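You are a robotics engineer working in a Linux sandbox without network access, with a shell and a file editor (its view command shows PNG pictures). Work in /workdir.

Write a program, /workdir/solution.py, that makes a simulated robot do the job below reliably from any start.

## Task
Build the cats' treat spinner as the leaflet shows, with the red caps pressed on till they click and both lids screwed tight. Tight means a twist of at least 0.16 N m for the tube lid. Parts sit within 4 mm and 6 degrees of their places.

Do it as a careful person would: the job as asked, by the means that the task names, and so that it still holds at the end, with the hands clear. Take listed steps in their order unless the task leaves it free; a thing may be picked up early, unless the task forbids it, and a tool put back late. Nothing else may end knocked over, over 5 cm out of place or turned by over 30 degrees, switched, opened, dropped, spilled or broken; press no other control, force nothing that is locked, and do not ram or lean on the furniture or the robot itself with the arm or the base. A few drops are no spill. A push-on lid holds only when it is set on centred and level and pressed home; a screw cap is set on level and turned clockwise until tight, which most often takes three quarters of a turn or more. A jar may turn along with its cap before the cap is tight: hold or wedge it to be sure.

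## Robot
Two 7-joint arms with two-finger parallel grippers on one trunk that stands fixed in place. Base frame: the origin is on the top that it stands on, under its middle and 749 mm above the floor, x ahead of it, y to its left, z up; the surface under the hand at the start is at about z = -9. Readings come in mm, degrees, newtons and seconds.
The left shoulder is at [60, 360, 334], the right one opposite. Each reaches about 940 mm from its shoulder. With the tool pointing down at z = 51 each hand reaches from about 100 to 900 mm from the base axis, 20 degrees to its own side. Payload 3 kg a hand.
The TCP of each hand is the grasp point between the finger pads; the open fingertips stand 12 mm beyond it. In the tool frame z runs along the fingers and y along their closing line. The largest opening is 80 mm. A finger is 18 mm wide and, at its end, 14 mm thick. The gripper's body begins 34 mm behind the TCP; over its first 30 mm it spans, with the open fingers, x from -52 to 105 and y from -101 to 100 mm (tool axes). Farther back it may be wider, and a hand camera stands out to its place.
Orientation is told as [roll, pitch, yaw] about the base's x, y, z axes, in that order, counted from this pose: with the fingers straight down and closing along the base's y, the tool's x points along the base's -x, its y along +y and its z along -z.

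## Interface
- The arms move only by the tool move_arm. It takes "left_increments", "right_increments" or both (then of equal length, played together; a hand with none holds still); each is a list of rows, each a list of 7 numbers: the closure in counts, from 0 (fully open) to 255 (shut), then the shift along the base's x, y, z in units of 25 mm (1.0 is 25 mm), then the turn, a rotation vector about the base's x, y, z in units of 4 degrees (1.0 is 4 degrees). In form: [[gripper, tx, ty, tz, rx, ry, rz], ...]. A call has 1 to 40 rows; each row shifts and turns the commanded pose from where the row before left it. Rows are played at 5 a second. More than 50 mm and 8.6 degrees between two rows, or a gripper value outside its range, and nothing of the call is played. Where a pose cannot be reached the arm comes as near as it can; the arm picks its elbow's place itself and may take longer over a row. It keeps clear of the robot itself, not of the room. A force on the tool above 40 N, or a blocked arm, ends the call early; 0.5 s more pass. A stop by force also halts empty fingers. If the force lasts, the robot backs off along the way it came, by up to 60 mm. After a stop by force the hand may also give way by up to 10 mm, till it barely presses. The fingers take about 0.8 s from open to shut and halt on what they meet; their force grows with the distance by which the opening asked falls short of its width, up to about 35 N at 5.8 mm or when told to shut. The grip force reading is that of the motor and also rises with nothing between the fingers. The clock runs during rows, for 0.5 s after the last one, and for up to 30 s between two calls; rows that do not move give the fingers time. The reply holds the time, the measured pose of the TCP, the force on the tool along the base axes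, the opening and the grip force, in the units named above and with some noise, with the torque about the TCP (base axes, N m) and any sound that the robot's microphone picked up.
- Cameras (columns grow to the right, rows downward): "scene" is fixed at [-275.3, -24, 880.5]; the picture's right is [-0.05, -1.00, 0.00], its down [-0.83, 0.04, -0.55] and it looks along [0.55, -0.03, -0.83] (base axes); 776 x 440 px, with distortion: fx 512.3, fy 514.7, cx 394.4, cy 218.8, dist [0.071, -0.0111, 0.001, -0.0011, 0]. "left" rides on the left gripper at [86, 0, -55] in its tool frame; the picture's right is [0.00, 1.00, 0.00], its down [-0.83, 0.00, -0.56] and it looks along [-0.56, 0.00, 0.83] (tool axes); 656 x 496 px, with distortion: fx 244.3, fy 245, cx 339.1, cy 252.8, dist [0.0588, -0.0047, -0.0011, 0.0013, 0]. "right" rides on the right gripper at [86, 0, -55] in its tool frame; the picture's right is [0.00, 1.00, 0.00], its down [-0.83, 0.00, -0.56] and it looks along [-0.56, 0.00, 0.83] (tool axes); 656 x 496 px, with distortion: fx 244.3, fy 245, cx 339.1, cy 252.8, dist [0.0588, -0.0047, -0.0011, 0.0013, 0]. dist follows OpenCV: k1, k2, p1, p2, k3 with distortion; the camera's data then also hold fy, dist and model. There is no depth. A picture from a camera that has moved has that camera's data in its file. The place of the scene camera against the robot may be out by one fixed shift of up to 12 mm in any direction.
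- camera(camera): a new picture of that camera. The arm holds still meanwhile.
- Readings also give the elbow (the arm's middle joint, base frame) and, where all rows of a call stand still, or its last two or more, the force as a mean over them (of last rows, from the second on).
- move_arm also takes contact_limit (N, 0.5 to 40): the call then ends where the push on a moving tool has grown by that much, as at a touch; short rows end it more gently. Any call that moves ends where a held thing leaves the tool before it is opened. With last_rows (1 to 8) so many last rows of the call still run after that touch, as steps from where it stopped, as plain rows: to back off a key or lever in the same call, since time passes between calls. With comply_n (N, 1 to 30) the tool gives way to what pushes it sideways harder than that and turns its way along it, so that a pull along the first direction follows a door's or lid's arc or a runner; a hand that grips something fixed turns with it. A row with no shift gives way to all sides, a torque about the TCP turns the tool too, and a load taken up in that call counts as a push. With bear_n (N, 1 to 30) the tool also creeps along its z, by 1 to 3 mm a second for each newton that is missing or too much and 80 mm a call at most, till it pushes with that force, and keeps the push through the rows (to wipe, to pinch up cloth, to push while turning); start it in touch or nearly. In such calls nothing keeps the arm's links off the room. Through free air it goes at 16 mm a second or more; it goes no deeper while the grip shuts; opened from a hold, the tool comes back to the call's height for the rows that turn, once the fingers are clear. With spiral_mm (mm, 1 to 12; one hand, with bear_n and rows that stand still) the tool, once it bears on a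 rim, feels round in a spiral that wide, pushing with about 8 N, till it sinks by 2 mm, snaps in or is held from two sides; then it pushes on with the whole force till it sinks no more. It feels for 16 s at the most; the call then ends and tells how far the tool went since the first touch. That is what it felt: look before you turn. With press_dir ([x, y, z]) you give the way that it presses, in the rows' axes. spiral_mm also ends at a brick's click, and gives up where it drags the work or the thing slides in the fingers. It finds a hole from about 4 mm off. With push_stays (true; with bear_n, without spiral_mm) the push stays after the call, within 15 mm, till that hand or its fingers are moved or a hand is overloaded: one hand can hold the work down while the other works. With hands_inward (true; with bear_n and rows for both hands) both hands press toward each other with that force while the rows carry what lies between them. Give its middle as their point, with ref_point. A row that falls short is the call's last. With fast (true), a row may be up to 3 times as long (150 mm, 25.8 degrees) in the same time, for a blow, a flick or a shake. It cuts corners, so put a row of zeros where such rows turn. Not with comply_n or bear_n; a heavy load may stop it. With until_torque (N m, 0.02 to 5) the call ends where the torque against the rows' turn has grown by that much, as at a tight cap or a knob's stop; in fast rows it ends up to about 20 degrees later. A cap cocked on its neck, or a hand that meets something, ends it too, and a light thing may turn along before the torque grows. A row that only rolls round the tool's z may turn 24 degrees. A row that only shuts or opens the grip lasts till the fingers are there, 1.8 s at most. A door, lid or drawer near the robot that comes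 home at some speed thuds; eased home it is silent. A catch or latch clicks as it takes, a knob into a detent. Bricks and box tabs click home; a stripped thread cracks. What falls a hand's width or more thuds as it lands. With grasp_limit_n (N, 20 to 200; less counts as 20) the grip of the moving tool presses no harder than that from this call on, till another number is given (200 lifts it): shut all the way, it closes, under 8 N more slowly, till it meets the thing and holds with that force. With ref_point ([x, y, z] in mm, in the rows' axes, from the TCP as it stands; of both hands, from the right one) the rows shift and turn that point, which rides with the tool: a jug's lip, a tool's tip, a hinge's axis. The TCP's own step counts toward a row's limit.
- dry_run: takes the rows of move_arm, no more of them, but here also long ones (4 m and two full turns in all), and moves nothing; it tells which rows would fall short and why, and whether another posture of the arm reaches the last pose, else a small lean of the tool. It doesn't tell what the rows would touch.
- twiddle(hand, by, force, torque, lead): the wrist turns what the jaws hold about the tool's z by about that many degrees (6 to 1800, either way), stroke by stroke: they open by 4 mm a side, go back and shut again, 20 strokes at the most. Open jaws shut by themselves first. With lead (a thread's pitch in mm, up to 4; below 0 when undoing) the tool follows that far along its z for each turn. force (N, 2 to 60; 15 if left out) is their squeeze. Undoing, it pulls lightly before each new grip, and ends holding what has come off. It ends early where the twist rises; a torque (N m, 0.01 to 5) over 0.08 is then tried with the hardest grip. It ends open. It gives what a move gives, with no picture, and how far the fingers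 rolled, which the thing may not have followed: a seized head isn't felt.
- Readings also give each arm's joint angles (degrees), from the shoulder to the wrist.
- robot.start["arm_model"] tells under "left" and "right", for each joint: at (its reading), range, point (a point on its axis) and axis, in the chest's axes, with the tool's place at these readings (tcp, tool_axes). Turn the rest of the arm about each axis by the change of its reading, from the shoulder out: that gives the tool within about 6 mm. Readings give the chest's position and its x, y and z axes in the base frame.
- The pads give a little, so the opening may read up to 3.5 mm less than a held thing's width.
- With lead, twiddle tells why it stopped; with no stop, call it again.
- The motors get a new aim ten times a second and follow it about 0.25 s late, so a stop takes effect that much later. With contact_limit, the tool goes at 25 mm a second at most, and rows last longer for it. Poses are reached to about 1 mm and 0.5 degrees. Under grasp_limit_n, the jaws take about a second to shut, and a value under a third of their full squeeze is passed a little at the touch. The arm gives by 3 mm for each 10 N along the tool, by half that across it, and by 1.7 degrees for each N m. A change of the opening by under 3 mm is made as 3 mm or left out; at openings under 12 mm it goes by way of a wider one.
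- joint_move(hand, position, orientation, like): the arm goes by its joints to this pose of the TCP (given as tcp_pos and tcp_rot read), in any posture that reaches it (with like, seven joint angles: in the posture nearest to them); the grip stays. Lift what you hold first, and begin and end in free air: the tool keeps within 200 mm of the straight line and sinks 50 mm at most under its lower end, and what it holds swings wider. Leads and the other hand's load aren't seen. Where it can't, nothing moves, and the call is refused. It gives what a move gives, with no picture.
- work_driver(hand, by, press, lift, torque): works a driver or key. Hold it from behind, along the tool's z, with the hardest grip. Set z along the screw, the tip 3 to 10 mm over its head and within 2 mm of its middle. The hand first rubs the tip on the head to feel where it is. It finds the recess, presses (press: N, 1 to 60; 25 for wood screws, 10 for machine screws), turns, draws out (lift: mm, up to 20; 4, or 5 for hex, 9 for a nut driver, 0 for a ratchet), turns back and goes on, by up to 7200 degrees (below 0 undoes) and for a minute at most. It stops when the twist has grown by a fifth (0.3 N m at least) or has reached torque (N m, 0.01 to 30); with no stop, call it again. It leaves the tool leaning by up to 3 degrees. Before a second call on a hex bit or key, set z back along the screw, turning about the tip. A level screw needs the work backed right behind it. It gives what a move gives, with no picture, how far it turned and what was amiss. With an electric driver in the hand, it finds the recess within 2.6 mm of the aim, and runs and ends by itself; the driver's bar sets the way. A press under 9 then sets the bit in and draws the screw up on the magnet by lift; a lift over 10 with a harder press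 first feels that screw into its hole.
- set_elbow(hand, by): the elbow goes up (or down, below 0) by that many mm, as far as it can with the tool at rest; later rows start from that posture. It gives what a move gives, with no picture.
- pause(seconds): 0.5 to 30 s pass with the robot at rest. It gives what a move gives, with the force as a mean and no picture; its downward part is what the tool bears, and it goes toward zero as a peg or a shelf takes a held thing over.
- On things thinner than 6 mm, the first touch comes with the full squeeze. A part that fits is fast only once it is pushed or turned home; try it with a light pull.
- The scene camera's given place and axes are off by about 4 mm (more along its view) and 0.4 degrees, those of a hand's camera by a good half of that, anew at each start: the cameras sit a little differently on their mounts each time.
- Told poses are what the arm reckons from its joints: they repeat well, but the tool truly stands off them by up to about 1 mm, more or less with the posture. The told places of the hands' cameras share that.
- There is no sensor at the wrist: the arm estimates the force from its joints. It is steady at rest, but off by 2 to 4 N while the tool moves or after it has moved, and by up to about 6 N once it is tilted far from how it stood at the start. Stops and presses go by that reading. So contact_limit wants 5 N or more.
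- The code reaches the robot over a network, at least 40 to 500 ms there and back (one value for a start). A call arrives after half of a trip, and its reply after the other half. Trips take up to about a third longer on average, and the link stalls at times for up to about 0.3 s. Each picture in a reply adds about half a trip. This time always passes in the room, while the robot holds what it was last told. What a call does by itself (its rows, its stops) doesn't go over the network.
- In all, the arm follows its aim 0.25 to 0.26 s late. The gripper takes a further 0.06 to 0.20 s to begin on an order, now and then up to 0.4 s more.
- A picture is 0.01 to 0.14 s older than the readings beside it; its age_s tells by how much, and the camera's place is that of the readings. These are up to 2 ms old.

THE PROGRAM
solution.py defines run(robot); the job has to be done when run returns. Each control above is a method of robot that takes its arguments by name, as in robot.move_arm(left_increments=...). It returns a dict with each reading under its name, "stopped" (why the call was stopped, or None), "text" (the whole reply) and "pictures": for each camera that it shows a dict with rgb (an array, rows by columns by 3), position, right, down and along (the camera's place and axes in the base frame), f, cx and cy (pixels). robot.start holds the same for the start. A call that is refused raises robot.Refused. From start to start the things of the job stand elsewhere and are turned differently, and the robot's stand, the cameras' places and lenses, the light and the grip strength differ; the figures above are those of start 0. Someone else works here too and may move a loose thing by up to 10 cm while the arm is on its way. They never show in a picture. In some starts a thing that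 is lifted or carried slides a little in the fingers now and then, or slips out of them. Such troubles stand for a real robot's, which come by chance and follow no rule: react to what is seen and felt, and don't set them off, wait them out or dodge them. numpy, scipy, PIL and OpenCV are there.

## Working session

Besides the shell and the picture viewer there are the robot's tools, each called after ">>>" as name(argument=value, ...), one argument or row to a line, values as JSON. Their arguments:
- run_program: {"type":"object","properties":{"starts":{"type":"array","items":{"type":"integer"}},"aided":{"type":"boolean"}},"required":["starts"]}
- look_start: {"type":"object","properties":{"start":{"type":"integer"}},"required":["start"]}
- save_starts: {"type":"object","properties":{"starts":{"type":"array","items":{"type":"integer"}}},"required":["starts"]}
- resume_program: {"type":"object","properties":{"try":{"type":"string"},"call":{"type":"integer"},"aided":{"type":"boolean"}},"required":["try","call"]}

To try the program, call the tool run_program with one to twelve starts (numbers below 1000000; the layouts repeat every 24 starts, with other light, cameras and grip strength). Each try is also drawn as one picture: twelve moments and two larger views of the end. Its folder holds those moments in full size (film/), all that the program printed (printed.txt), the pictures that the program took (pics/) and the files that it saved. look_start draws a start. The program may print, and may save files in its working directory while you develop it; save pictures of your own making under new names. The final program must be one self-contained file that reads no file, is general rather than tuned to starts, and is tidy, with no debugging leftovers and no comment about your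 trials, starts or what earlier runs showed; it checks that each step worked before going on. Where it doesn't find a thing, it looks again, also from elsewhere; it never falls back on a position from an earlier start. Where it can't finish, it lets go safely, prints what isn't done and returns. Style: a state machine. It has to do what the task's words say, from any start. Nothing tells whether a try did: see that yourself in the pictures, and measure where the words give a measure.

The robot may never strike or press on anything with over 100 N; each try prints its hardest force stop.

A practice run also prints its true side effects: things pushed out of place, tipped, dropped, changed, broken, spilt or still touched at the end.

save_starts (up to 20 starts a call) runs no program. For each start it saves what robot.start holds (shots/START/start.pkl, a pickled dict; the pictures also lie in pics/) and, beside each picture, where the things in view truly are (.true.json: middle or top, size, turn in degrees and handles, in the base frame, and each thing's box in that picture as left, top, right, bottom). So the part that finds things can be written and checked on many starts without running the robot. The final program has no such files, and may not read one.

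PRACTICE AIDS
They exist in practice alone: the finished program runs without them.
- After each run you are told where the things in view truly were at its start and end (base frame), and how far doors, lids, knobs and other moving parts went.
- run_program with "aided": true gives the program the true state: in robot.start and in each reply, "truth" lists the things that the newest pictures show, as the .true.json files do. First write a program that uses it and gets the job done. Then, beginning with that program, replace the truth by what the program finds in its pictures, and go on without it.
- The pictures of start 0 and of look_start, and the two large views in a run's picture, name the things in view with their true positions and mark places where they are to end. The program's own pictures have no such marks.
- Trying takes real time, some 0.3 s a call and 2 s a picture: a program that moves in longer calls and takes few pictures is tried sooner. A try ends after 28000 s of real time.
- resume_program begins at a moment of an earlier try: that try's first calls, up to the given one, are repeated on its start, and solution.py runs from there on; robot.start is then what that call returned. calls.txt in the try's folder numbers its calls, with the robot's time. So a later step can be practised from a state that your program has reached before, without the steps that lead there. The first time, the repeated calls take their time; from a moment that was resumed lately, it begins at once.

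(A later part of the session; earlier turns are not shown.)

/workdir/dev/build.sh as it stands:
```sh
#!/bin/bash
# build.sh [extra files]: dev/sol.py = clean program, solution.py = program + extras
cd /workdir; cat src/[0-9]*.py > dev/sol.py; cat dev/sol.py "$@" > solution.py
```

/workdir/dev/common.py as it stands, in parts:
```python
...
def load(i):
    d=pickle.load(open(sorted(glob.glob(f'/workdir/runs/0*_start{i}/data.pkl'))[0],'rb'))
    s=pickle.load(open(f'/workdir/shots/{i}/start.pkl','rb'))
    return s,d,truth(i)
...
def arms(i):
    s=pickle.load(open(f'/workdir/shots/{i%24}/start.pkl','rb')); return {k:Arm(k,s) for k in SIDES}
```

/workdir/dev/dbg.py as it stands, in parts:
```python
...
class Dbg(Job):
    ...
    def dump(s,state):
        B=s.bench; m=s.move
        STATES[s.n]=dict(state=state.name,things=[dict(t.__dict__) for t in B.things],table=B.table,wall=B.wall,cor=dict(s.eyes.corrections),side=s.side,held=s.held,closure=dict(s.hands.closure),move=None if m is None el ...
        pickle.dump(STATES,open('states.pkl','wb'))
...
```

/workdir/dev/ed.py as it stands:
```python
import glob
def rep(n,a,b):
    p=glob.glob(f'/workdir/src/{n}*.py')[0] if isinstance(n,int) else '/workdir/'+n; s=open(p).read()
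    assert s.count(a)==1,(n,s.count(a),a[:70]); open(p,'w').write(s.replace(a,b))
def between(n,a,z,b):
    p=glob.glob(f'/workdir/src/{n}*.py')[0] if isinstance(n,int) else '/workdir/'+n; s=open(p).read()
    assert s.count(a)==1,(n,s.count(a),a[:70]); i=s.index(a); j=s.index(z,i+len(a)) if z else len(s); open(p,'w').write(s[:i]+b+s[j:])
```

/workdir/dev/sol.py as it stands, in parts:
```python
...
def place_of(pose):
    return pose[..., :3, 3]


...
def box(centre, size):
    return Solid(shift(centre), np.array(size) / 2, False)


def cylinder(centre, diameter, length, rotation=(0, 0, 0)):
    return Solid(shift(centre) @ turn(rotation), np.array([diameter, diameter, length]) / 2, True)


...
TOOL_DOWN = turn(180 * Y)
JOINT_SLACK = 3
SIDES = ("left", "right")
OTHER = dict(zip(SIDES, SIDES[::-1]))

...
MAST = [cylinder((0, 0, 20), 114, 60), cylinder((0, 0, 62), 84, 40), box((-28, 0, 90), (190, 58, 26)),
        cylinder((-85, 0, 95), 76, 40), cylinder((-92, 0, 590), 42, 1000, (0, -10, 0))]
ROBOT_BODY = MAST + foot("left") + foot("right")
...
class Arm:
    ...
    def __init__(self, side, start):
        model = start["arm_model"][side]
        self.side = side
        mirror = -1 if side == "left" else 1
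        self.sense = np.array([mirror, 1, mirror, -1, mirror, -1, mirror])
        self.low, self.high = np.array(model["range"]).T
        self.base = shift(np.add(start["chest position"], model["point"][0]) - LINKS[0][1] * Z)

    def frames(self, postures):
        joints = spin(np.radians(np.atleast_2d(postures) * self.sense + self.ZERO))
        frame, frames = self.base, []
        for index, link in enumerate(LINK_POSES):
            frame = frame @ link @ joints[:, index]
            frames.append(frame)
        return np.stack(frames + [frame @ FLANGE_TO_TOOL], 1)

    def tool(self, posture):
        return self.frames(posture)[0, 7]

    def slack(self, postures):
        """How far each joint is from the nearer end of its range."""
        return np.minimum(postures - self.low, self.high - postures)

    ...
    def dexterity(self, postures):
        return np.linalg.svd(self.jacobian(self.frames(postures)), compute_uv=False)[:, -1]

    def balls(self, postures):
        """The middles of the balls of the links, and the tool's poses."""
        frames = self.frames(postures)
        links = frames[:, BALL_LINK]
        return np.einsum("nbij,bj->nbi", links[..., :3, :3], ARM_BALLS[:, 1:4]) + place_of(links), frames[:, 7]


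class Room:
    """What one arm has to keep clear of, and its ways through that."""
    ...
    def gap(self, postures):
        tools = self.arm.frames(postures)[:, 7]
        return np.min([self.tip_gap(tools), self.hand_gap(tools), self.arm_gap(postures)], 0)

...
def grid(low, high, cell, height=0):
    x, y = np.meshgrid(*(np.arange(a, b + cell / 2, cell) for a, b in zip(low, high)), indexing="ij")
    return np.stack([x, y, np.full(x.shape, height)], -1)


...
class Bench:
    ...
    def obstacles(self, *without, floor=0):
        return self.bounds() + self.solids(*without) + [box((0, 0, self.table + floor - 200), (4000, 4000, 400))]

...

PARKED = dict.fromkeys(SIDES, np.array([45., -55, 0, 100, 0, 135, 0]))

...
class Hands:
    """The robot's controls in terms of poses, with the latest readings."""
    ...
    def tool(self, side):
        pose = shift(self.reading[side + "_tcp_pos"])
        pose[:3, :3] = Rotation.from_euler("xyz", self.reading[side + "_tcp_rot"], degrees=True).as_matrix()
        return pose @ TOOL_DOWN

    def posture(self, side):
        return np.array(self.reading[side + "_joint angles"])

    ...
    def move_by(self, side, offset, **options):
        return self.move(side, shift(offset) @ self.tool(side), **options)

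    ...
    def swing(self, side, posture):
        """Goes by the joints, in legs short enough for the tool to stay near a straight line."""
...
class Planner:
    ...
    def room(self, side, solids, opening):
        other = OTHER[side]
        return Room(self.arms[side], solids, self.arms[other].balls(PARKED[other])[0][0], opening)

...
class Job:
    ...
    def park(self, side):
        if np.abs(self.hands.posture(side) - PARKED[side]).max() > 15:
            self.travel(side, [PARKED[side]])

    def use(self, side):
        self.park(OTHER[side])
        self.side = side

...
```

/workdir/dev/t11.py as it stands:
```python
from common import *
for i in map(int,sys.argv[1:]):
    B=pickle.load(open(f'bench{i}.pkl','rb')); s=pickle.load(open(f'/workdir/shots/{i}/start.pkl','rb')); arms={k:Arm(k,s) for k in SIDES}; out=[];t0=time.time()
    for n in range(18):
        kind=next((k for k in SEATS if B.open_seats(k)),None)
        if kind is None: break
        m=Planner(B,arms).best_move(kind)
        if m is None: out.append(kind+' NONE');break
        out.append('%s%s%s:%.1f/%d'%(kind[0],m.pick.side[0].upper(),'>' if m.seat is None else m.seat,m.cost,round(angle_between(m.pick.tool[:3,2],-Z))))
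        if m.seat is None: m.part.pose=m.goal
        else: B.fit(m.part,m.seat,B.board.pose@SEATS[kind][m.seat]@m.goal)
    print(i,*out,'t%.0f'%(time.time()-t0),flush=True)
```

```bash
cd /workdir/dev && cat > x4.py <<'EOF'

def run(robot):
    np.set_printoptions(precision=0,suppress=True,linewidth=190)
    H=Hands(robot); s='left'; H.move_by(s,(-100,0,130)); home=H.posture(s)
    for q in ([45,-45,0,105,0,135,0],[45,-45,0,100,0,125,0],[45,-55,0,100,0,135,0],[0,-55,0,100,0,135,0],[45,-55,0,100,0,125,0],[45,-55,0,100,0,110,0],[45,-50,0,100,0,135,0],[45,-55,0,110,0,135,0],[45,-55,0,110,0,125,0],[45,-65,0,100,0,135,0],[45,-65,0,120,0,115,0],[45,-35,0,80,0,135,0],[45,-30,0,80,0,120,0]):
        q=np.array(q,float)
        try:
            H.swing(s,q); print(q,place_of(H.tool(s)),'ok',H.posture(s)); H.swing(s,home)
        except Setback as e: print(q,place_of(H.arms[s].tool(q)),str(e)[20:60])
EOF
./build.sh dev/x4.py; grep -h REFUSED ../runs/01[2-8]*/log.txt | cut -c1-420
```

```text
(no output)
```

>>> run_program(
  starts=[9],
  aided=true,
)

```text
start 9: the program ran to its end; ended at 27 s after 19 calls; force stops 0; side effects: none; picture: runs/020_start9/film.png
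truly, at the start (base frame, mm): spinner board middle [169.0, -149.0, 7.0], turned -155.0 degrees; slotted upright middle [141.0, 231.0, -1.0], turned 30.0 degrees; slotted upright middle [353.0, 219.0, -1.0], turned 10.0 degrees; slotted upright middle [351.0, 78.0, -1.0], turned 31.0 degrees; treat tube middle [425.0, -275.0, 38.0], turned -161.0 degrees; treat tube middle [429.0, -467.0, 38.0], turned 70.0 degrees; end cap middle [266.0, 364.0, -1.0], turned 56.0 degrees; end cap middle [452.0, 7.0, -1.0], turned 9.0 degrees; end cap middle [433.0, -68.0, -1.0], turned 128.0 degrees; tube lid middle [405.0, -177.0, -1.0], turned -122.0 degrees; tube lid middle [293.0, -347.0, -1.0], turned 104.0 degrees; leaflet middle [687.0, -305.0, 123.0], turned -79.0 degrees
truly, at the end (base frame, mm): spinner board middle [169.0, -149.0, 7.0], turned -155.0 degrees; slotted upright middle [141.0, 231.0, -1.0], turned 30.0 degrees; slotted upright middle [353.0, 219.0, -1.0], turned 10.0 degrees; slotted upright middle [351.0, 78.0, -1.0], turned 31.0 degrees; treat tube middle [425.0, -275.0, 38.0], turned -161.0 degrees; treat tube middle [429.0, -467.0, 38.0], turned 70.0 degrees; end cap middle [266.0, 364.0, -1.0], turned 56.0 degrees; end cap middle [452.0, 7.0, -1.0], turned 9.0 degrees; end cap middle [433.0, -68.0, -1.0], turned 128.0 degrees; tube lid middle [405.0, -177.0, -1.0], turned -122.0 degrees; tube lid middle [293.0, -347.0, -1.0], turned 104.0 degrees; leaflet middle [687.0, -305.0, 123.0], turned -79.0 degrees
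[ 45. -45.   0. 105.   0. 135.   0.] [171. 249. 657.] ok [ 43. -45.   1. 105.   0. 135.  -1.]
[ 45. -45.   0. 100.   0. 125.   0.] [194. 226. 696.] ok [ 46. -45.  -0. 100.  -0. 125.   0.]
[ 45. -55.   0. 100.   0. 135.   0.] [123. 297. 706.] ed: it found no way there; nothing moved
[  0. -55.   0. 100.   0. 135.   0.] [150. 360. 706.] ed: it found no way there; nothing moved
[ 45. -55.   0. 100.   0. 125.   0.] [148. 272. 724.] ed: it found no way there; nothing moved
[ 45. -55.   0. 100.   0. 110.   0.] [179. 240. 762.] ed: it found no way there; nothing moved
[ 45. -50.   0. 100.   0. 135.   0.] [146. 274. 696.] ok [ 44. -50.   0. 100.   0. 135.  -1.]
[ 45. -55.   0. 110.   0. 135.   0.] [135. 285. 652.] ed: it found no way there; nothing moved
[ 45. -55.   0. 110.   0. 125.   0.] [162. 258. 664.] ed: it found no way there; nothing moved
[ 45. -65.   0. 100.   0. 135.   0.] [ 77. 343. 716.] ed: it found no way there; nothing moved
[ 45. -65.   0. 120.   0. 115.   0.] [158. 262. 642.] ed: it found no way there; nothing moved
[ 45. -35.   0.  80.   0. 135.   0.] [193. 228. 763.] ok [ 43. -35.   0.  80.   0. 135.  -1.]
[ 45. -30.   0.  80.   0. 120.   0.] [256. 165. 771.] ok [ 43. -30.   1.  80.   1. 120.  -1.]
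```

```bash
cd /workdir/dev && python - <<'EOF'
from common import *
np.set_printoptions(precision=0)
J=[];M=[]
for r in glob.glob('/workdir/runs/01[2-8]_start*/states.pkl'):
    S=pickle.load(open(r,'rb'))
    for k,v in S.items():
        if isinstance(k,tuple) and k[0]=='call':
            if v[0]=='joint_move': J.append(v[2][v[1]['hand']+'_joint angles']+[v[1]['hand']=='left'])
            for s in SIDES: M.append(v[2][s+'_joint angles']+[s=='left'])
J=np.array(J,float);M=np.array(M,float);print(len(J));print(J.min(0),J.max(0));print(M.min(0),M.max(0))
print(J[np.argsort(J[:,1])[:8]]); A=arms(9); print(A['left'].low,A['left'].high)
EOF
grep -h -i "refus" ../runs/01[2-8]*/log.txt | cut -c1-300
```

```text
268
[ -33.  -70.  -16.   52.  -86.   23. -178.    0.] [ 80.  57.  71. 166. 104. 135.  93.   1.]
[ -33.  -70.  -16.   51. -107.    4. -179.    0.] [ 80.  67.  79. 171. 119. 135. 100.   1.]
[[ -7. -70.  55. 166.  43.  91. -35.   0.]
 [-26. -45.  36. 133.  34.  99.  36.   1.]
 [-26. -45.  36. 133.  34.  99.  36.   1.]
 [-26. -45.  36. 133.  34.  99.  36.   1.]
 [-26. -45.  36. 132.  34.  99.  36.   1.]
 [-25. -45.  36. 133.  34.  99.  36.   1.]
 [ 44. -45.   1. 105.   0. 135.  -1.   1.]
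 [-26. -45.  36. 132.  34.  99.  36.   1.]]
[-164.  -99. -164.    6. -164.  -33. -209.] [164.  99. 164. 174. 164. 179. 119.]
#250 386s APPROACH (9)  SETBACK joint_move was refused: it found no way there; nothing moved
#275 451s APPROACH (2)  SETBACK joint_move was refused: it found no way there; nothing moved
#36 76s CARRY (1)  SETBACK joint_move was refused: it found no way there; nothing moved
#108 204s CARRY (1)  SETBACK joint_move was refused: it found no way there; nothing moved
```

```bash
cd /workdir/dev && cat > x4.py <<'EOF'

def run(robot):
    import pickle
    H=Hands(robot); B=Bench(); rng=np.random.default_rng(1); out=[]
    for s in SIDES: H.move_by(s,(-60,0,130))
    H.swing('right',np.array([0,-45,0,105,0,135,0.])); s='left'; arm=H.arms[s]
    R=Room(arm,B.obstacles(floor=160),H.arms['right'].balls(H.posture('right'))[0][0],80)
    while len(out)<260:
        a=H.posture(s)
        q=np.array([rng.uniform(-40,90),rng.uniform(-85,45),rng.normal(10,35),rng.uniform(50,170),rng.normal(0,45),rng.uniform(0,170),rng.uniform(-150,90)])
        if arm.slack(q).min()<5 or arm.tool(q)[2,2]>0.1 or R.gap(np.linspace(a,q,60)).min()<22: continue
        tips=place_of(arm.frames(np.linspace(a,q,15))[:,7])
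        if norm(tips-np.linspace(tips[0],tips[-1],15),axis=1).max()>120 or tips[:,2].min()<min(tips[0,2],tips[-1,2])-25: continue
        t=H.reading['time']
        try: H.swing(s,q); out.append((a,q,H.posture(s),'ok',H.reading['time']-t))
        except Setback as e: out.append((a,q,None,str(e),0))
        if R.gap(H.posture(s))[0]<22:
            try: H.swing(s,a)
            except Setback: break
    pickle.dump(out,open('jm.pkl','wb'))
EOF
./build.sh dev/x4.py
```

```text
(no output)
```

>>> run_program(
  starts=[9],
  aided=true,
)

```text
start 9: the program ran to its end; ended at 841 s after 269 calls; force stops 0; side effects: none; picture: runs/021_start9/film.png
truly, at the start (base frame, mm): spinner board middle [169.0, -149.0, 7.0], turned -155.0 degrees; slotted upright middle [141.0, 231.0, -1.0], turned 30.0 degrees; slotted upright middle [353.0, 219.0, -1.0], turned 10.0 degrees; slotted upright middle [351.0, 78.0, -1.0], turned 31.0 degrees; treat tube middle [425.0, -275.0, 38.0], turned -161.0 degrees; treat tube middle [429.0, -467.0, 38.0], turned 70.0 degrees; end cap middle [266.0, 364.0, -1.0], turned 56.0 degrees; end cap middle [452.0, 7.0, -1.0], turned 9.0 degrees; end cap middle [433.0, -68.0, -1.0], turned 128.0 degrees; tube lid middle [405.0, -177.0, -1.0], turned -122.0 degrees; tube lid middle [293.0, -347.0, -1.0], turned 104.0 degrees; leaflet middle [687.0, -305.0, 123.0], turned -79.0 degrees
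truly, at the end (base frame, mm): spinner board middle [169.0, -149.0, 7.0], turned -155.0 degrees; slotted upright middle [141.0, 231.0, -1.0], turned 30.0 degrees; slotted upright middle [353.0, 219.0, -1.0], turned 10.0 degrees; slotted upright middle [351.0, 78.0, -1.0], turned 31.0 degrees; treat tube middle [425.0, -275.0, 38.0], turned -161.0 degrees; treat tube middle [429.0, -467.0, 38.0], turned 70.0 degrees; end cap middle [266.0, 364.0, -1.0], turned 56.0 degrees; end cap middle [452.0, 7.0, -1.0], turned 9.0 degrees; end cap middle [433.0, -68.0, -1.0], turned 128.0 degrees; tube lid middle [405.0, -177.0, -1.0], turned -122.0 degrees; tube lid middle [293.0, -347.0, -1.0], turned 104.0 degrees
```

```bash
cd /workdir/dev && python - <<'EOF'
from common import *
np.set_printoptions(precision=0)
O=pickle.load(open('/workdir/runs/021_start9/jm.pkl','rb')); arm=arms(9)['left']
import collections; print(collections.Counter(o[3] for o in O))
for a,q,r,m,t in O:
    F=arm.frames(q)[0]
    if m!='ok': print('NO',a,q,'elb',place_of(F[3]),'wr',place_of(F[4]),'dex %.2f'%arm.dexterity(q)[0])
ok=[o for o in O if o[3]=='ok']
print(np.percentile([np.abs(o[1]-o[2]).max() for o in ok],[50,90,99,100]))
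for a,q,r,m,t in sorted(ok,key=lambda o:o[1][1])[:8]: F=arm.frames(q)[0]; print('ok',a,q,'elb',place_of(F[3]),'wr',place_of(F[4]),'dex %.2f'%arm.dexterity(q)[0])
print([(int(np.abs(o[1]-o[0]).max()),int(norm(place_of(arm.tool(o[0]))-place_of(arm.tool(o[1])))),round(o[4],1)) for o in ok[:12]])
EOF
```

```text
Counter({'ok': 235, 'joint_move was refused: it found no way there; nothing moved': 19})
NO [-17. -40.  17.  83. -17. 136.   1.] [ 31. -26.  17.  95. -65. 121.  69.] elb [-10. 375. 653.] wr [201. 117. 861.] dex 0.43
NO [ 38. -38.  28. 106. -35.  79.  27.] [ -6. -43.  42.  61. -23. 116.  51.] elb [-104.  287.  607.] wr [-100.   87.  945.] dex 0.21
NO [ -18.  -17.   42.   55.   23.   49. -106.] [ 10. -40.  37.  71. -35. 103. -19.] elb [-98. 338. 619.] wr [-60. 127. 948.] dex 0.26
NO [  69.  -43.   15.   89.    2.   85. -100.] [ 34. -69.  11. 123.  28.  32.  49.] elb [-167.  497.  524.] wr [  8. 295. 811.] dex 0.46
NO [  50.    2.   19.  119.  -40.  142. -127.] [ 41. -76.   3. 153.   7.  55. -83.] elb [-156.  546.  492.] wr [102. 303. 659.] dex 0.55
NO [  50.    2.   19.  119.  -40.  142. -127.] [ -7. -74.  21. 128.   3.  96. -92.] elb [-216.  298.  497.] wr [ 56. 205. 764.] dex 0.55
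NO [-26. -31.  -6.  58.  51. 164. -46.] [-15. -63.  20. 101. -20.  84. -75.] elb [-169.  268.  547.] wr [ 25. 179. 877.] dex 0.42
NO [-26. -31.  -6.  58.  51. 164. -46.] [  1. -56.   3. 121.  98.  94. -95.] elb [-156.  361.  579.] wr [155. 335. 818.] dex 0.54
NO [ 42. -26.  20.  67.  44. 148.  -4.] [ 36. -83.  38.  60.  55.  69. -47.] elb [-216.  499.  439.] wr [-510.  492.  700.] dex 0.24
NO [ 28. -21.  31.  61. -24. 162.  52.] [ 42. -67.  -3. 162.  88. 117.  42.] elb [-128.  536.  535.] wr [169. 283. 581.] dex 0.41
NO [ 29. -18.  28.  74. -26. 145. -54.] [-22. -44.  26. 109. -20.  26.  -0.] elb [-80. 265. 614.] wr [248. 216. 825.] dex 0.44
NO [  4. -46.  34. 112.  25. 137. -75.] [-23. -82.  -4. 117. -43. 136. -64.] elb [-219.  246.  460.] wr [-88. 328. 821.] dex 0.60
NO [-38. -25.  52.  66.  49. 115. -82.] [ 15. -79.   9. 129.  62.  87.  47.] elb [-227.  423.  476.] wr [ -7. 305. 779.] dex 0.54
NO [-38. -25.  52.  66.  49. 115. -82.] [ 76.  -7.  24.  60.  -8. 123. -85.] elb [ 36. 317. 657.] wr [-21.  66. 953.] dex 0.20
NO [  16.  -51.   49.  131.   64.   62. -116.] [-12. -75.  -6. 138.  33. 131.  25.] elb [-219.  312.  497.] wr [ 74. 408. 740.] dex 0.66
NO [  1. -13.  27.  95.  -9. 149.  66.] [ 15. -80.  14. 135. -42. 133. -16.] elb [-232.  419.  467.] wr [ -1. 271. 748.] dex 0.64
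NO [ 69.  -4.  -3.  80. -16. 122. -13.] [   2.  -64.    6.  124.    3.  155. -119.] elb [-187.  359.  547.] wr [103. 311. 807.] dex 0.70
NO [ 32. -65.  27. 155. -41.  95. -46.] [  40.  -82.   -6.  147.   16.   28. -132.] elb [-166.  560.  458.] wr [ 90. 381. 696.] dex 0.50
NO [ 13. -62.  -1. 130.  18. 104. -78.] [44.  6. 26. 96. 26. 21. 71.] elb [111. 261. 641.] wr [ 249. -106.  650.] dex 0.23
[  2.  24. 128. 141.]
ok [   4.  -31.   26.  102.   44.   69. -102.] [-20. -83.  -0. 116.  82. 146. -38.] elb [-227.  258.  452.] wr [-99. 305. 820.] dex 0.55
ok [ -5. -60.   2. 107.  80. 142. -43.] [-38. -83.  18. 110.  33. 100. -87.] elb [-163.  152.  450.] wr [-12. 122. 811.] dex 0.49
ok [ 71. -49.  20. 114. -25. 139. -62.] [ -6. -82.  12. 131. -45.  95. -48.] elb [-239.  314.  456.] wr [ -4. 266. 767.] dex 0.56
ok [ 68. -35.  -6. 130.  75. 151.   7.] [ -4. -82.  -8. 115.  30.  88. -26.] elb [-242.  352.  458.] wr [-109.  413.  822.] dex 0.48
ok [  8. -60.  11.  66.   1.  95.  70.] [-10. -82.  -7. 105.  43.  73.  69.] elb [-239.  318.  459.] wr [-172.  381.  841.] dex 0.44
ok [ 16.  16.  50. 126.  44.  54. -34.] [ 34. -81.  23. 149.  22. 116. -69.] elb [-206.  503.  459.] wr [  1. 236. 659.] dex 0.63
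ok [ 32. -56.   1. 124.  70.  60. -24.] [  20.  -81.   17.  105.    4.  145. -132.] elb [-230.  437.  463.] wr [-192.  303.  830.] dex 0.56
ok [ 79. -34.  58.  65.  -9. 113.  76.] [ 57. -80.  27. 120. -40. 131.  57.] elb [-135.  589.  461.] wr [-182.  349.  769.] dex 0.60
[(66, 346, 2.5), (111, 275, 3.5), (68, 477, 2.9), (140, 273, 4.2), (142, 311, 4.3), (126, 368, 3.8), (196, 382, 5.6), (99, 513, 3.2), (33, 189, 1.9), (103, 207, 3.4), (168, 92, 4.8), (110, 162, 3.4)]
```

```bash
cd /workdir/dev && python - <<'EOF'
from common import *
np.set_printoptions(precision=0)
O=pickle.load(open('/workdir/runs/021_start9/jm.pkl','rb')); arm=arms(9)['left']
import matplotlib; matplotlib.use('Agg'); import matplotlib.pyplot as plt
f,ax=plt.subplots(2,2,figsize=(11,8))
for a,q,r,m,t in O:
    c='r' if r is None else 'g' if np.abs(q-r).max()<7 else 'orange'
    F=arm.frames(q)[0]; e=place_of(F[3]); w=place_of(F[4]); T=place_of(F[7])
    ax[0,0].plot(q[1],q[2],'.',c=c); ax[0,1].plot(e[0],e[1],'.',c=c); ax[1,0].plot(w[1],w[2],'.',c=c); ax[1,1].plot(q[1],q[0],'.',c=c)
    if c=='orange': ax[0,0].plot([q[1],r[1]],[q[2],r[2]],'-',c=c,lw=.5); E=place_of(arm.frames(r)[0,3]); ax[0,1].plot([e[0],E[0]],[e[1],E[1]],'-',c=c,lw=.5)
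for a,t in zip(ax.ravel(),('j2,j3','elbow xy','wrist yz','j2,j1')): a.set_title(t); a.grid()
plt.tight_layout(); plt.savefig('a.png',dpi=80)
EOF
```

```text
Traceback (most recent call last):
  File "<stdin>", line 4, in <module>
ModuleNotFoundError: No module named 'matplotlib'
```

View /workdir/dev/a.png

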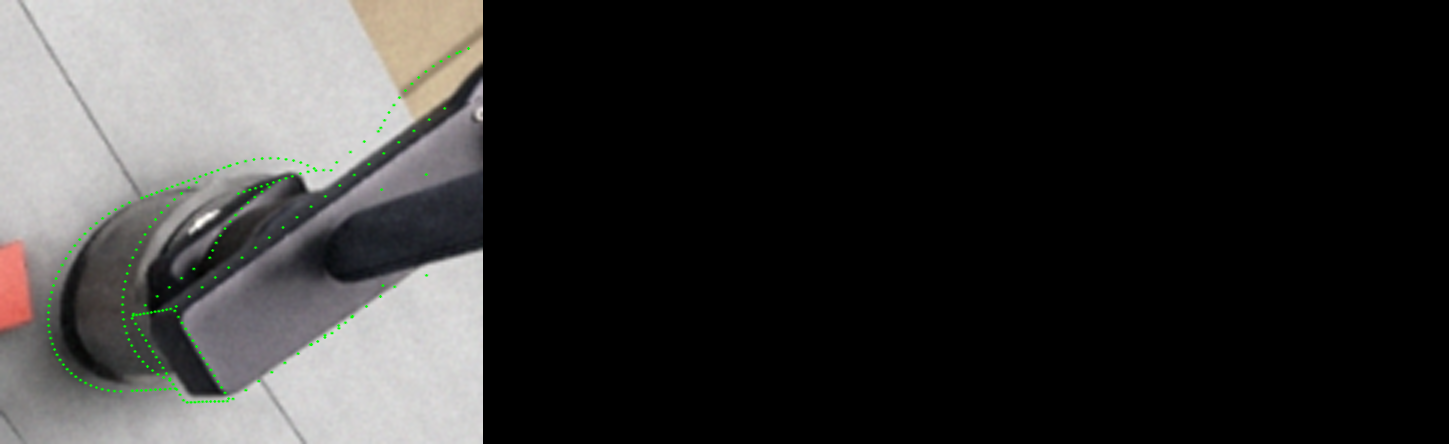

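```bash
cd /workdir/dev && python - <<'EOF'
from common import *
np.set_printoptions(precision=0)
O=pickle.load(open('/workdir/runs/021_start9/jm.pkl','rb')); arm=arms(9)['left']
for lo in range(-90,50,10):
    S=[o for o in O if lo<=o[1][1]<lo+10]; print(lo,len(S),'ref',sum(o[2] is None for o in S),'dev',sum(o[2] is not None and np.abs(o[1]-o[2]).max()>7 for o in S),end=' | ')
print()
for a,q,r,m,t in O:
    if r is not None and np.abs(q-r).max()>12: print(a.astype(int),q.astype(int),r.astype(int))
EOF
```

```text
-90 11 ref 4 dev 4 | -80 19 ref 4 dev 10 | -70 26 ref 4 dev 7 | -60 25 ref 1 dev 8 | -50 26 ref 2 dev 0 | -40 27 ref 1 dev 0 | -30 28 ref 1 dev 0 | -20 30 ref 0 dev 0 | -10 26 ref 1 dev 5 | 0 18 ref 1 dev 4 | 10 8 ref 0 dev 0 | 20 7 ref 0 dev 0 | 30 2 ref 0 dev 0 | 40 1 ref 0 dev 0 | 
[   9  -21   12   55    3  105 -144] [ 70  -5  -6 102  50   6  34] [ 10  20  67  58 160 -32 -94]
[ 10  20  67  58 160 -32 -94] [ 27 -68   7 145  25  12   8] [  52  -51    3  113  143  -32 -119]
[  46  -42   12   65  -23   67 -112] [  40  -78   33   86   34  157 -137] [ 92 -39  47  95  21 131 -82]
[ 92 -39  47  95  21 131 -82] [ -8 -78  34  68 -10 153  26] [ 20 -44  68  63 -10 162  89]
[   4  -30   25  102   44   68 -102] [-19 -83   0 115  81 146 -38] [121 -59   2 124 -10  75  31]
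[ 63 -32  20 124 -38  38 -77] [ 37 -74  34 141  33  61 -82] [ 56 -64  27 142  12  54 -65]
[  29   -5   32   62  -50  126 -119] [ 58 -51  45  64  16 114  59] [ 78 -34  58  65  -9 112  76]
[ 78 -34  58  65  -9 112  76] [ 56 -79  27 119 -39 130  56] [ 87 -63  29 114 -43 150  82]
[ 70 -48  19 113 -24 138 -61] [ -5 -82  11 130 -44  95 -47] [ 95 -59   9 121 -83 172 -11]
[ 38 -41  27 101  52 166  13] [  40  -70   24   97    1   83 -142] [  66  -58   29   96  -24   87 -123]
[ 58  -6   5  65  43 143 -37] [-13 -71   8 101  33  54 -76] [ 119  -45   10   97 -100  106  -18]
[ 67 -34  -5 129  74 150   7] [ -3 -82  -7 114  30  87 -25] [-107  -50  -20  107   96  162  -59]
[ 37  -7  47 103  -6 106 -84] [ 21 -51  15 145 -73 142  47] [ 48 -48   0 144 -77 159  54]
[  11  -18   43  131  -35   66 -148] [ 68   3 -11  54  23 104 -22] [ 49   4  10  54  21 104 -21]
[   6  -37   20  122    9   26 -134] [-21 -58  19  97  45  95  -7] [  2 -51  18  99  26  84   4]
[ 37  18  36  61 -50 149  64] [ 20 -69  24 122 -57 102 -38] [ 52 -56  22 120 -73 127 -28]
[  70    4  -20  107   20  140 -100] [ 29 -59  24  87  29 136 -44] [ 54 -49  26  89  18 128 -25]
[ 54 -49  26  89  18 128 -25] [ 20 -69   1  60  73 110 -23] [ 45 -63  26  63  38  94 -14]
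[  12  -19   31   83    2  166 -141] [ 35 -69  16 109 -16  84  12] [103 -50  14 103 -61 119  45]
[-27 -36  40 105  22 110  80] [-29 -60  34 108  12 159 -48] [-13 -52  29 110  21 155 -24]
[ 50  -7   7 107 -51  73 -27] [ -8 -79  23 164   1  37 -17] [ 12 -73   7 162 -33  44   7]
[  2 -38  24 143  48  14  27] [   0  -70   54  154  -15   25 -140] [   5  -64   50  153  -31   28 -129]
[ 42  -5  -2 104   3  71   0] [ 22 -55  17  95  -2 163 -72] [110 -50  -7 102  25 145  26]
[  16  -50   49  130   64   61 -115] [-29 -64  48 121 102 100 -86] [ -6 -44  46 121  84  76 -87]
[ 19 -33  23  52  -8 120  89] [ 57 -50   7 113  41  64 -75] [ 34 -53  12 111  58  77 -84]
[ -4 -59   1 107  80 142 -42] [-38 -83  17 110  32 100 -86] [  0 -68  24 112   3  89 -59]
[ 68  -4  -2  79 -16 122 -13] [ 39 -59  22 106  -4  90  72] [ 97 -44  10 102 -41 107 103]
[  -1  -48   59  123   -8  117 -138] [ 45 -75  20 124 -14  69 -26] [ 77 -64  18 121 -41  83  -5]
[  41   -9   28   79  -17   91 -149] [  20  -60   11   75   78  167 -147] [  98  -38   24   84   32  123 -111]
```

```bash
cd /workdir/dev && cat > e.py <<'EOF'
from ed import *
rep(60,"PARKED = dict.fromkeys(SIDES, np.array([45., -55, 0, 100, 0, 135, 0]))","PARKED = np.array([25., -44, 0, 95, 0, 140, 0])")
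rep(30,"""        self.low, self.high = np.array(model["range"]).T
""","""        self.low, self.high = np.array(model["range"]).T
        self.low[1] = -MOST_LEAN_BACK
""")
rep(30,"JOINT_SLACK = 3\n","JOINT_SLACK = 3\nMOST_LEAN_BACK = 53\n")
rep(30,"cylinder((-92, 0, 590), 42, 1000, (0, -10, 0))]","cylinder((-92, 0, 590), 42, 1000, (0, -10, 0)),\n        box((-160, 0, 950), (280, 200, 250))]")
rep(70,"PARKED[other]","PARKED")
rep(80,"- PARKED[side])","- PARKED)")
rep(80,"[PARKED[side]]","[PARKED]")
EOF
python e.py && ./build.sh dev/dbg.py; export OMP_NUM_THREADS=1; (python t11.py $(seq 0 11) > o1.txt 2>&1 & python t11.py $(seq 12 23) > o2.txt 2>&1; wait); cat o1.txt o2.txt | sed 's#/[0-9]*##g'
```

```text
0 uR0:1.6 uR1:1.7 uL>:8.5 uR2:1.5 tL1:1.1 tR>:4.4 tL0:1.0 cL1:0.5 cL2:1.3 cR>:8.1 cL0:1.8 lL1:0.4 lL0:1.0 t54
1 uR2:1.0 uR1:1.0 uR0:5.7 tR1:0.8 tR0:2.1 cL1:0.3 cR2:0.8 cR0:0.8 lL1:0.3 lR0:0.7 t6
2 uR2:1.6 uR1:2.7 uR0:3.5 tL0:1.1 tR1:2.3 cL0:0.8 cR2:1.3 cR1:2.7 lL0:0.8 lR1:1.6 t10
3 uR2:1.3 uR1:4.0 uL>:4.5 uR0:0.9 tL0:0.7 tR1:1.4 cR0:1.1 cL1:1.2 cL2:1.3 lL1:0.7 lR0:1.0 t13
4 uR2:1.2 uR1:1.9 uR>:6.7 uR0:1.2 tL0:2.2 tR1:3.7 cL1:0.7 cR0:4.6 cL2:7.2 lL1:0.7 lR0:1.7 t27
5 uR0:1.2 uR1:1.1 uR2:1.7 tR1:1.9 tR0:4.4 cL0:1.0 cR2:1.0 cL1:1.5 lL0:0.4 lR1:2.2 t9
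6 uL2:1.3 uR1:1.6 uR>:5.8 uR0:1.3 tL0:0.8 tR1:2.5 cL0:0.4 cL1:1.9 cR>:8.0 cL2:0.6 lR1:2.0 lL0:5.3 t28
7 uL0:1.7 uR1:1.1 uR>:4.7 uR2:1.0 tR1:3.1 tR>:4.4 tL0:1.0 cL2:0.5 cL1:0.8 cL0:3.2 lL1:0.4 lR>:3.7 lL0:0.6 t64
8 uR2:1.4 uR1:1.5 uR>:5.6 uR0:1.5 tL0:0.7 tR1:2.0 cL0:1.0 cR2:1.1 cL1:2.5 lL0:0.7 lL1:1.4 t15
9 uL0:1.7 uL1:1.4 uL2:5.5 tL1:0.5 tR>:4.9 tL0:2.3 cL2:0.5 cL1:0.6 cR>:6.4 cL0:3.9 lL1:0.5 lL0:3.1 t53
10 uR0:2.1 uR1:2.6 uL>:8.4 uR2:1.1 tL1:0.6 tL0:1.6 cL1:1.3 cR>:6.2 cL2:0.7 cR>:6.5 cL0:3.6 lL1:1.1 lR>:4.5 lL0:2.1 t60
11 uR0:1.1 uL1:5.9 uR>:6.3 uL2:3.4 tL1:0.4 tR0:1.2 cR2:0.3 cR1:0.9 cL0:1.2 lL1:0.7 lR0:1.0 t15
12 uR0:1.1 uR1:1.1 uR2:2.5 tR1:1.7 tL0:3.4 cL1:0.3 cL2:0.4 cL0:0.6 lL1:1.2 lR0:4.0 t12
13 uL0:1.1 uL1:1.9 uL2:2.5 tR1:0.7 tR0:1.0 cL2:0.3 cL1:0.6 cR0:1.0 lL1:0.4 lR0:4.0 t10
14 uR2:3.0 uR1:3.4 uR>:5.4 uR0:3.2 tL0:0.4 tL1:3.0 cL1:0.6 cL0:1.8 cR>:5.1 cL2:0.5 lR1:3.5 lR0:4.3 t26
15 uL2:1.3 uR1:1.2 uR0:3.9 tL0:0.3 tR>:6.5 tL1:0.4 cL1:0.6 cL0:0.7 cL>:7.6 cL2:0.7 lL0:1.4 lR>:3.8 lL1:0.8 t40
16 uL0:2.8 uL1:3.1 uR>:4.0 uL2:1.3 tL0:0.3 tL1:2.1 cR1:1.0 cR0:1.7 cL2:2.1 lL0:0.2 lR1:2.5 t23
17 uR2:1.4 uR1:1.5 uR0:2.4 tR1:2.0 tL0:3.2 cL1:0.3 cL2:0.5 cL0:0.6 lR1:0.9 lR0:1.6 t9
18 uL2:2.0 uL1:1.5 uR0:1.1 tL0:0.6 tR>:4.2 tL1:1.6 cL0:0.3 cL1:0.8 cR>:4.9 cL2:2.4 lL0:0.6 lR>:4.2 lL1:1.6 t65
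19 uR0:1.2 uR1:1.0 uR2:1.4 tR1:1.5 tL0:2.5 cL1:0.6 cR2:1.0 cL0:3.6 lR1:1.4 lL0:2.0 t8
20 uL2:1.1 uR1:1.2 uR>:4.0 uR0:1.3 tL0:0.4 tR1:6.2 cL1:0.5 cL0:0.6 cL2:1.8 lR0:2.9 lL1:5.6 t21
21 uL0:1.0 uL1:1.1 uR2:1.9 tL1:0.5 tR0:5.5 cL2:0.5 cL1:0.5 cL0:0.8 lL1:0.4 lR>:3.6 lL0:0.7 t17
22 uL0:1.5 uR>:4.6 uL1:1.3 uL>:8.3 uR2:1.4 tL1:2.2 tR>:4.3 tL0:1.0 cR2:2.3 cR>:6.0 cL1:1.2 cR>:5.8 cL0:3.3 lL1:0.3 lL0:0.8 t78
23 uR2:1.2 uR1:1.1 uR0:1.9 tR0:1.1 tR1:1.5 cL2:0.5 cL1:0.6 cR0:1.2 lL1:0.3 lR0:2.4 t10
```

>>> run_program(
  starts=[9],
  aided=true,
)

```text
start 9: the program ran to its end; ended at 507 s after 283 calls; force stops 0; side effects: none; picture: runs/022_start9/film.png
truly, at the start (base frame, mm): spinner board middle [169.0, -149.0, 7.0], turned -155.0 degrees; slotted upright middle [141.0, 231.0, -1.0], turned 30.0 degrees; slotted upright middle [353.0, 219.0, -1.0], turned 10.0 degrees; slotted upright middle [351.0, 78.0, -1.0], turned 31.0 degrees; treat tube middle [425.0, -275.0, 38.0], turned -161.0 degrees; treat tube middle [429.0, -467.0, 38.0], turned 70.0 degrees; end cap middle [266.0, 364.0, -1.0], turned 56.0 degrees; end cap middle [452.0, 7.0, -1.0], turned 9.0 degrees; end cap middle [433.0, -68.0, -1.0], turned 128.0 degrees; tube lid middle [405.0, -177.0, -1.0], turned -122.0 degrees; tube lid middle [293.0, -347.0, -1.0], turned 104.0 degrees; leaflet middle [687.0, -305.0, 123.0], turned -79.0 degrees
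truly, at the end (base frame, mm): spinner board middle [168.0, -146.0, 7.0], turned -155.0 degrees; slotted upright middle [141.0, 231.0, -1.0], turned 30.0 degrees; slotted upright middle [168.0, -146.0, 65.0], turned -155.0 degrees; slotted upright middle [98.0, -179.0, 65.0], turned -155.0 degrees; treat tube middle [425.0, -275.0, 38.0], turned -161.0 degrees; treat tube middle [429.0, -467.0, 38.0], turned 70.0 degrees; end cap middle [266.0, 364.0, -1.0], turned 56.0 degrees; end cap middle [452.0, 7.0, -1.0], turned 9.0 degrees; end cap middle [433.0, -68.0, -1.0], turned 128.0 degrees; tube lid middle [405.0, -177.0, -1.0], turned -122.0 degrees; tube lid middle [293.0, -347.0, -1.0], turned 104.0 degrees
```

```bash
cd /workdir/dev && ./L 022_start9 | grep -v " mv \|twiddle" | cut -c1-200
```

```text
#25 33s SURVEY (36) -10.3 (14, np.int64(745)) ['0.83', '0.75']
#25 33s CHOOSE (2) upright left seat 0 cost 1.7 slant 55 open 56 at [353.4 78.8 -2.4]
 #29 loose upright ([-3. , -1.5, 0.2]), 0.2) err[-0.6 -0.6 -1.3] tilt90
 #32 loose upright ([0.4, 0.4, 0.2]), -0.0) err[-0.2 -0.2 -1. ] tilt90
 #40 held [-0.7 0. -0.3] [-0.3 0.6 -0.1] ag ['0.90/116', '0.91/46'] err[-0.1 0.2 -0.4] tilt0 board [0. 0. 0.] err[0.5 1.4 -0.8] tilt0
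 #44 held [0.1 0. -0.2] [0. 0.2 0.1] ag ['0.91/116', '0.90/92'] err[-0.3 -0.2 0.3] tilt1 board [-0. -0.6 0.7] err[0.5 0.9 -0.1] tilt0
#51 94s CHECK (3) 0.78/103 [-0.1 0.8 -0.1] [0.1 -0.1 4.8] err[0.7 0.1 -0.1] tilt0
#51 94s CHOOSE (1) upright left seat 1 cost 1.4 slant 55 open 56 at [350.1 222. -2.4]
 #57 loose upright ([1.2, -3.1, 0.1]), -0.1) err[-1.7 -0.1 -1.3] tilt90
 #60 loose upright ([0.7, 0.1, 0.4]), 0.1) err[-1. 0. -0.9] tilt90
 #68 held [-0.6 -0.6 -0.1] [-0.2 0.7 0.2] ag ['0.91/116', '0.89/104'] err[-0.7 -0.7 -0.5] tilt0 board [1.1 -0.2 -0.1] err[1.5 0.6 -0.3] tilt0
 #72 held [0. 0. -0.2] [-0.2 -0. -0.1] ag ['0.91/116', '0.97/131'] err[-0.4 -0.4 0.4] tilt1 board [-0.8 -0.4 0.2] err[0.7 0.2 -0.1] tilt0
#80 147s CHECK (3) 0.83/103 [-0.8 -2.6 -0.3] [0.1 -0.3 5.4] err[1.7 -2.8 -0.1] tilt0
#80 147s CHOOSE (0) upright left seat 2 cost 5.5 slant 45 open 56 at [141.8 233.3 -2.4]
 #83 REFUSED {'hand': 'left', 'position': [229.85717170159876, 216.81452277190004, 120.10570965443037], 'orientation': [-2.999516469271288e-05, 45.00004932127222, 29.474194390732215], 'like': [-96.593
 #84 REFUSED {'hand': 'left', 'position': [229.8571716891966, 216.81452278390339, 120.10570966807035], 'orientation': [-2.9996971037855344e-05, 45.00004931908166, 29.47419439099886], 'like': [-95.2008
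 #87 loose upright ([-2.8, -2.7, 0.1]), -0.0) err[-1.9 -0.4 -1.3] tilt90
#88 160s APPROACH (7) SETBACK a move fell short
#90 165s RECOVER (3) 
#90 165s SEARCH (0) 
#115 199s SURVEY (32) -9.6 (14, np.int64(745)) ['0.83', '0.75']
#115 199s CHOOSE (7) upright left seat None cost 20.9 slant 45 open 56 at [142.1 233. -1.7] to [478.1 161.9 20.8]
 #120 REFUSED {'hand': 'left', 'position': [224.81732780319984, 213.82414764875793, 121.64607476107383], 'orientation': [-3.5756841578086544e-05, 45.000065062217836, 29.48181828529851], 'like': [-97.0
 #121 REFUSED {'hand': 'left', 'position': [224.817327789554, 213.82414766292965, 121.64607477640408], 'orientation': [-3.5758913455017144e-05, 45.0000650598314, 29.481818285561527], 'like': [-95.4972
 #123 REFUSED {'hand': 'left', 'position': [224.81732776921143, 213.82414768833877, 121.64607480709321], 'orientation': [-3.576181894260753e-05, 45.00006505657454, 29.481818285784993], 'like': [-94.59
 #124 REFUSED {'hand': 'left', 'position': [224.8173278143832, 213.82414763838096, 121.64607475372844], 'orientation': [-3.5754722508085577e-05, 45.00006506415123, 29.481818285237658], 'like': [-100.4
 #125 REFUSED {'hand': 'left', 'position': [224.81732780319984, 213.82414764875793, 121.64607476107383], 'orientation': [-3.5756841578086544e-05, 45.000065062217836, 29.48181828529851], 'like': [-97.0
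 #126 REFUSED {'hand': 'left', 'position': [224.817327789554, 213.82414766292965, 121.64607477640408], 'orientation': [-3.5758913455017144e-05, 45.0000650598314, 29.481818285561527], 'like': [-95.4972
 #127 REFUSED {'hand': 'left', 'position': [224.81732776921143, 213.82414768833877, 121.64607480709321], 'orientation': [-3.576181894260753e-05, 45.00006505657454, 29.481818285784993], 'like': [-94.59
 #128 REFUSED {'hand': 'left', 'position': [224.8173278143832, 213.82414763838096, 121.64607475372844], 'orientation': [-3.5754722508085577e-05, 45.00006506415123, 29.481818285237658], 'like': [-100.4
#128 229s APPROACH (15) SETBACK the left arm finds no way
#130 233s RECOVER (2) 
#130 233s SEARCH (0) 
#156 270s SURVEY (32) -9.6 (14, np.int64(745)) ['0.83', '0.75']
#156 270s CHOOSE (6) upright left seat None cost 32.9 slant 45 open 56 at [142. 233.3 -1.7] to [478.1 161.9 20.8]
 #160 REFUSED {'hand': 'left', 'position': [224.7114037132464, 214.09293237279553, 121.62744774269828], 'orientation': [-1.483923641029728e-05, 44.99997474473031, 29.465720389598243], 'like': [-96.259
 #161 REFUSED {'hand': 'left', 'position': [224.7114037193536, 214.09293236693134, 121.62744773659918], 'orientation': [-1.4838292695195523e-05, 44.99997474583613, 29.465720389459285], 'like': [-97.15
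 #162 REFUSED {'hand': 'left', 'position': [224.71140368555996, 214.09293240610003, 121.62744778198959], 'orientation': [-1.4843251281721674e-05, 44.999974740217844, 29.465720389943314], 'like': [-94.
 #163 REFUSED {'hand': 'left', 'position': [224.7114037132464, 214.09293237279553, 121.62744774269828], 'orientation': [-1.483923641029728e-05, 44.99997474473031, 29.465720389598243], 'like': [-96.259
 #164 REFUSED {'hand': 'left', 'position': [224.7114037193536, 214.09293236693134, 121.62744773659918], 'orientation': [-1.4838292695195523e-05, 44.99997474583613, 29.465720389459285], 'like': [-97.15
 #165 REFUSED {'hand': 'left', 'position': [224.71140368555996, 214.09293240610003, 121.62744778198959], 'orientation': [-1.4843251281721674e-05, 44.999974740217844, 29.465720389943314], 'like': [-94.
#165 299s APPROACH (14) SETBACK the left arm finds no way
#167 304s RECOVER (1) 
#167 304s SEARCH (0) 
#193 339s SURVEY (31) -9.6 (14, np.int64(745)) ['0.83', '0.75']
#193 339s CHOOSE (6) upright left seat None cost 44.9 slant 45 open 56 at [141.9 233. -1.7] to [478.1 161.9 20.8]
 #197 REFUSED {'hand': 'left', 'position': [224.60534026892344, 213.79918509734256, 121.62979388843053], 'orientation': [-3.387008079227993e-05, 45.00004605410417, 29.393857462848015], 'like': [-97.02
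 #198 REFUSED {'hand': 'left', 'position': [224.6053402552841, 213.7991851115334, 121.6297939037529], 'orientation': [-3.387215540766811e-05, 45.00004605171503, 29.393857463110404], 'like': [-95.47306
 #199 REFUSED {'hand': 'left', 'position': [224.60534023494026, 213.799185136988, 121.62979393445266], 'orientation': [-3.3875066769743e-05, 45.00004604845316, 29.393857463332786], 'like': [-94.565875
 #200 REFUSED {'hand': 'left', 'position': [224.60534026892344, 213.79918509734256, 121.62979388843053], 'orientation': [-3.387008079227993e-05, 45.00004605410417, 29.393857462848015], 'like': [-97.02
 #201 REFUSED {'hand': 'left', 'position': [224.6053402552841, 213.7991851115334, 121.6297939037529], 'orientation': [-3.387215540766811e-05, 45.00004605171503, 29.393857463110404], 'like': [-95.47306
 #202 REFUSED {'hand': 'left', 'position': [224.60534023494026, 213.799185136988, 121.62979393445266], 'orientation': [-3.3875066769743e-05, 45.00004604845316, 29.393857463332786], 'like': [-94.565875
#202 364s APPROACH (14) SETBACK the left arm finds no way
#204 368s RECOVER (1) 
#204 368s SEARCH (0) 
#230 402s SURVEY (30) -9.6 (14, np.int64(745)) ['0.83', '0.75']
#230 402s CHOOSE (6) upright left seat None cost 56.9 slant 45 open 56 at [141.6 233.2 -1.7] to [478.1 161.9 20.8]
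 #233 REFUSED {'hand': 'left', 'position': [224.2784711225837, 214.1182561573765, 121.61456484669566], 'orientation': [-5.244847124605211e-06, 45.00006412974401, 29.52454836729029], 'like': [-96.34078
 #235 REFUSED {'hand': 'left', 'position': [224.27847112880312, 214.1182561513756, 121.61456484046761], 'orientation': [-5.24388499409185e-06, 45.000064130867486, 29.524548367150526], 'like': [-97.237
 #237 REFUSED {'hand': 'left', 'position': [224.2784711225837, 214.1182561573765, 121.61456484669566], 'orientation': [-5.244847124605211e-06, 45.00006412974401, 29.52454836729029], 'like': [-96.34078
 #238 REFUSED {'hand': 'left', 'position': [224.27847112880312, 214.1182561513756, 121.61456484046761], 'orientation': [-5.24388499409185e-06, 45.000064130867486, 29.524548367150526], 'like': [-97.237
#238 431s APPROACH (15) SETBACK the left arm finds no way
#240 434s RECOVER (1) 
#240 434s SEARCH (0) 
#266 469s SURVEY (31) -9.6 (14, np.int64(745)) ['0.83', '0.75']
#266 469s CHOOSE (6) upright left seat None cost 68.9 slant 45 open 56 at [141.9 233. -1.7] to [478.1 161.9 20.8]
 #271 REFUSED {'hand': 'left', 'position': [224.62028887807372, 213.90150503479543, 121.64458892428408], 'orientation': [-1.5944032892117387e-05, 45.0000500307254, 29.50309415059056], 'like': [-97.097
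 #273 REFUSED {'hand': 'left', 'position': [224.62028886434172, 213.9015050490687, 121.64458893969856], 'orientation': [-1.594611984169662e-05, 45.00005002832581, 29.503094150853382], 'like': [-95.556
 #274 REFUSED {'hand': 'left', 'position': [224.6202888438458, 213.901505074713, 121.64458897065046], 'orientation': [-1.594904890991942e-05, 45.000050025048004, 29.50309415107568], 'like': [-94.65288
 #275 REFUSED {'hand': 'left', 'position': [224.62028888935407, 213.9015050243214, 121.64458891693855], 'orientation': [-1.5941889172817642e-05, 45.000050032670394, 29.503094150534125], 'like': [-100.
 #276 REFUSED {'hand': 'left', 'position': [224.62028887807372, 213.90150503479543, 121.64458892428408], 'orientation': [-1.5944032892117387e-05, 45.0000500307254, 29.50309415059056], 'like': [-97.097
 #277 REFUSED {'hand': 'left', 'position': [224.62028886434172, 213.9015050490687, 121.64458893969856], 'orientation': [-1.594611984169662e-05, 45.00005002832581, 29.503094150853382], 'like': [-95.556
 #278 REFUSED {'hand': 'left', 'position': [224.6202888438458, 213.901505074713, 121.64458897065046], 'orientation': [-1.594904890991942e-05, 45.000050025048004, 29.50309415107568], 'like': [-94.65288
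 #279 REFUSED {'hand': 'left', 'position': [224.62028888935407, 213.9015050243214, 121.64458891693855], 'orientation': [-1.5941889172817642e-05, 45.000050032670394, 29.503094150534125], 'like': [-100.
#279 498s APPROACH (16) SETBACK the left arm finds no way
#283 507s FINISH (4) 
```

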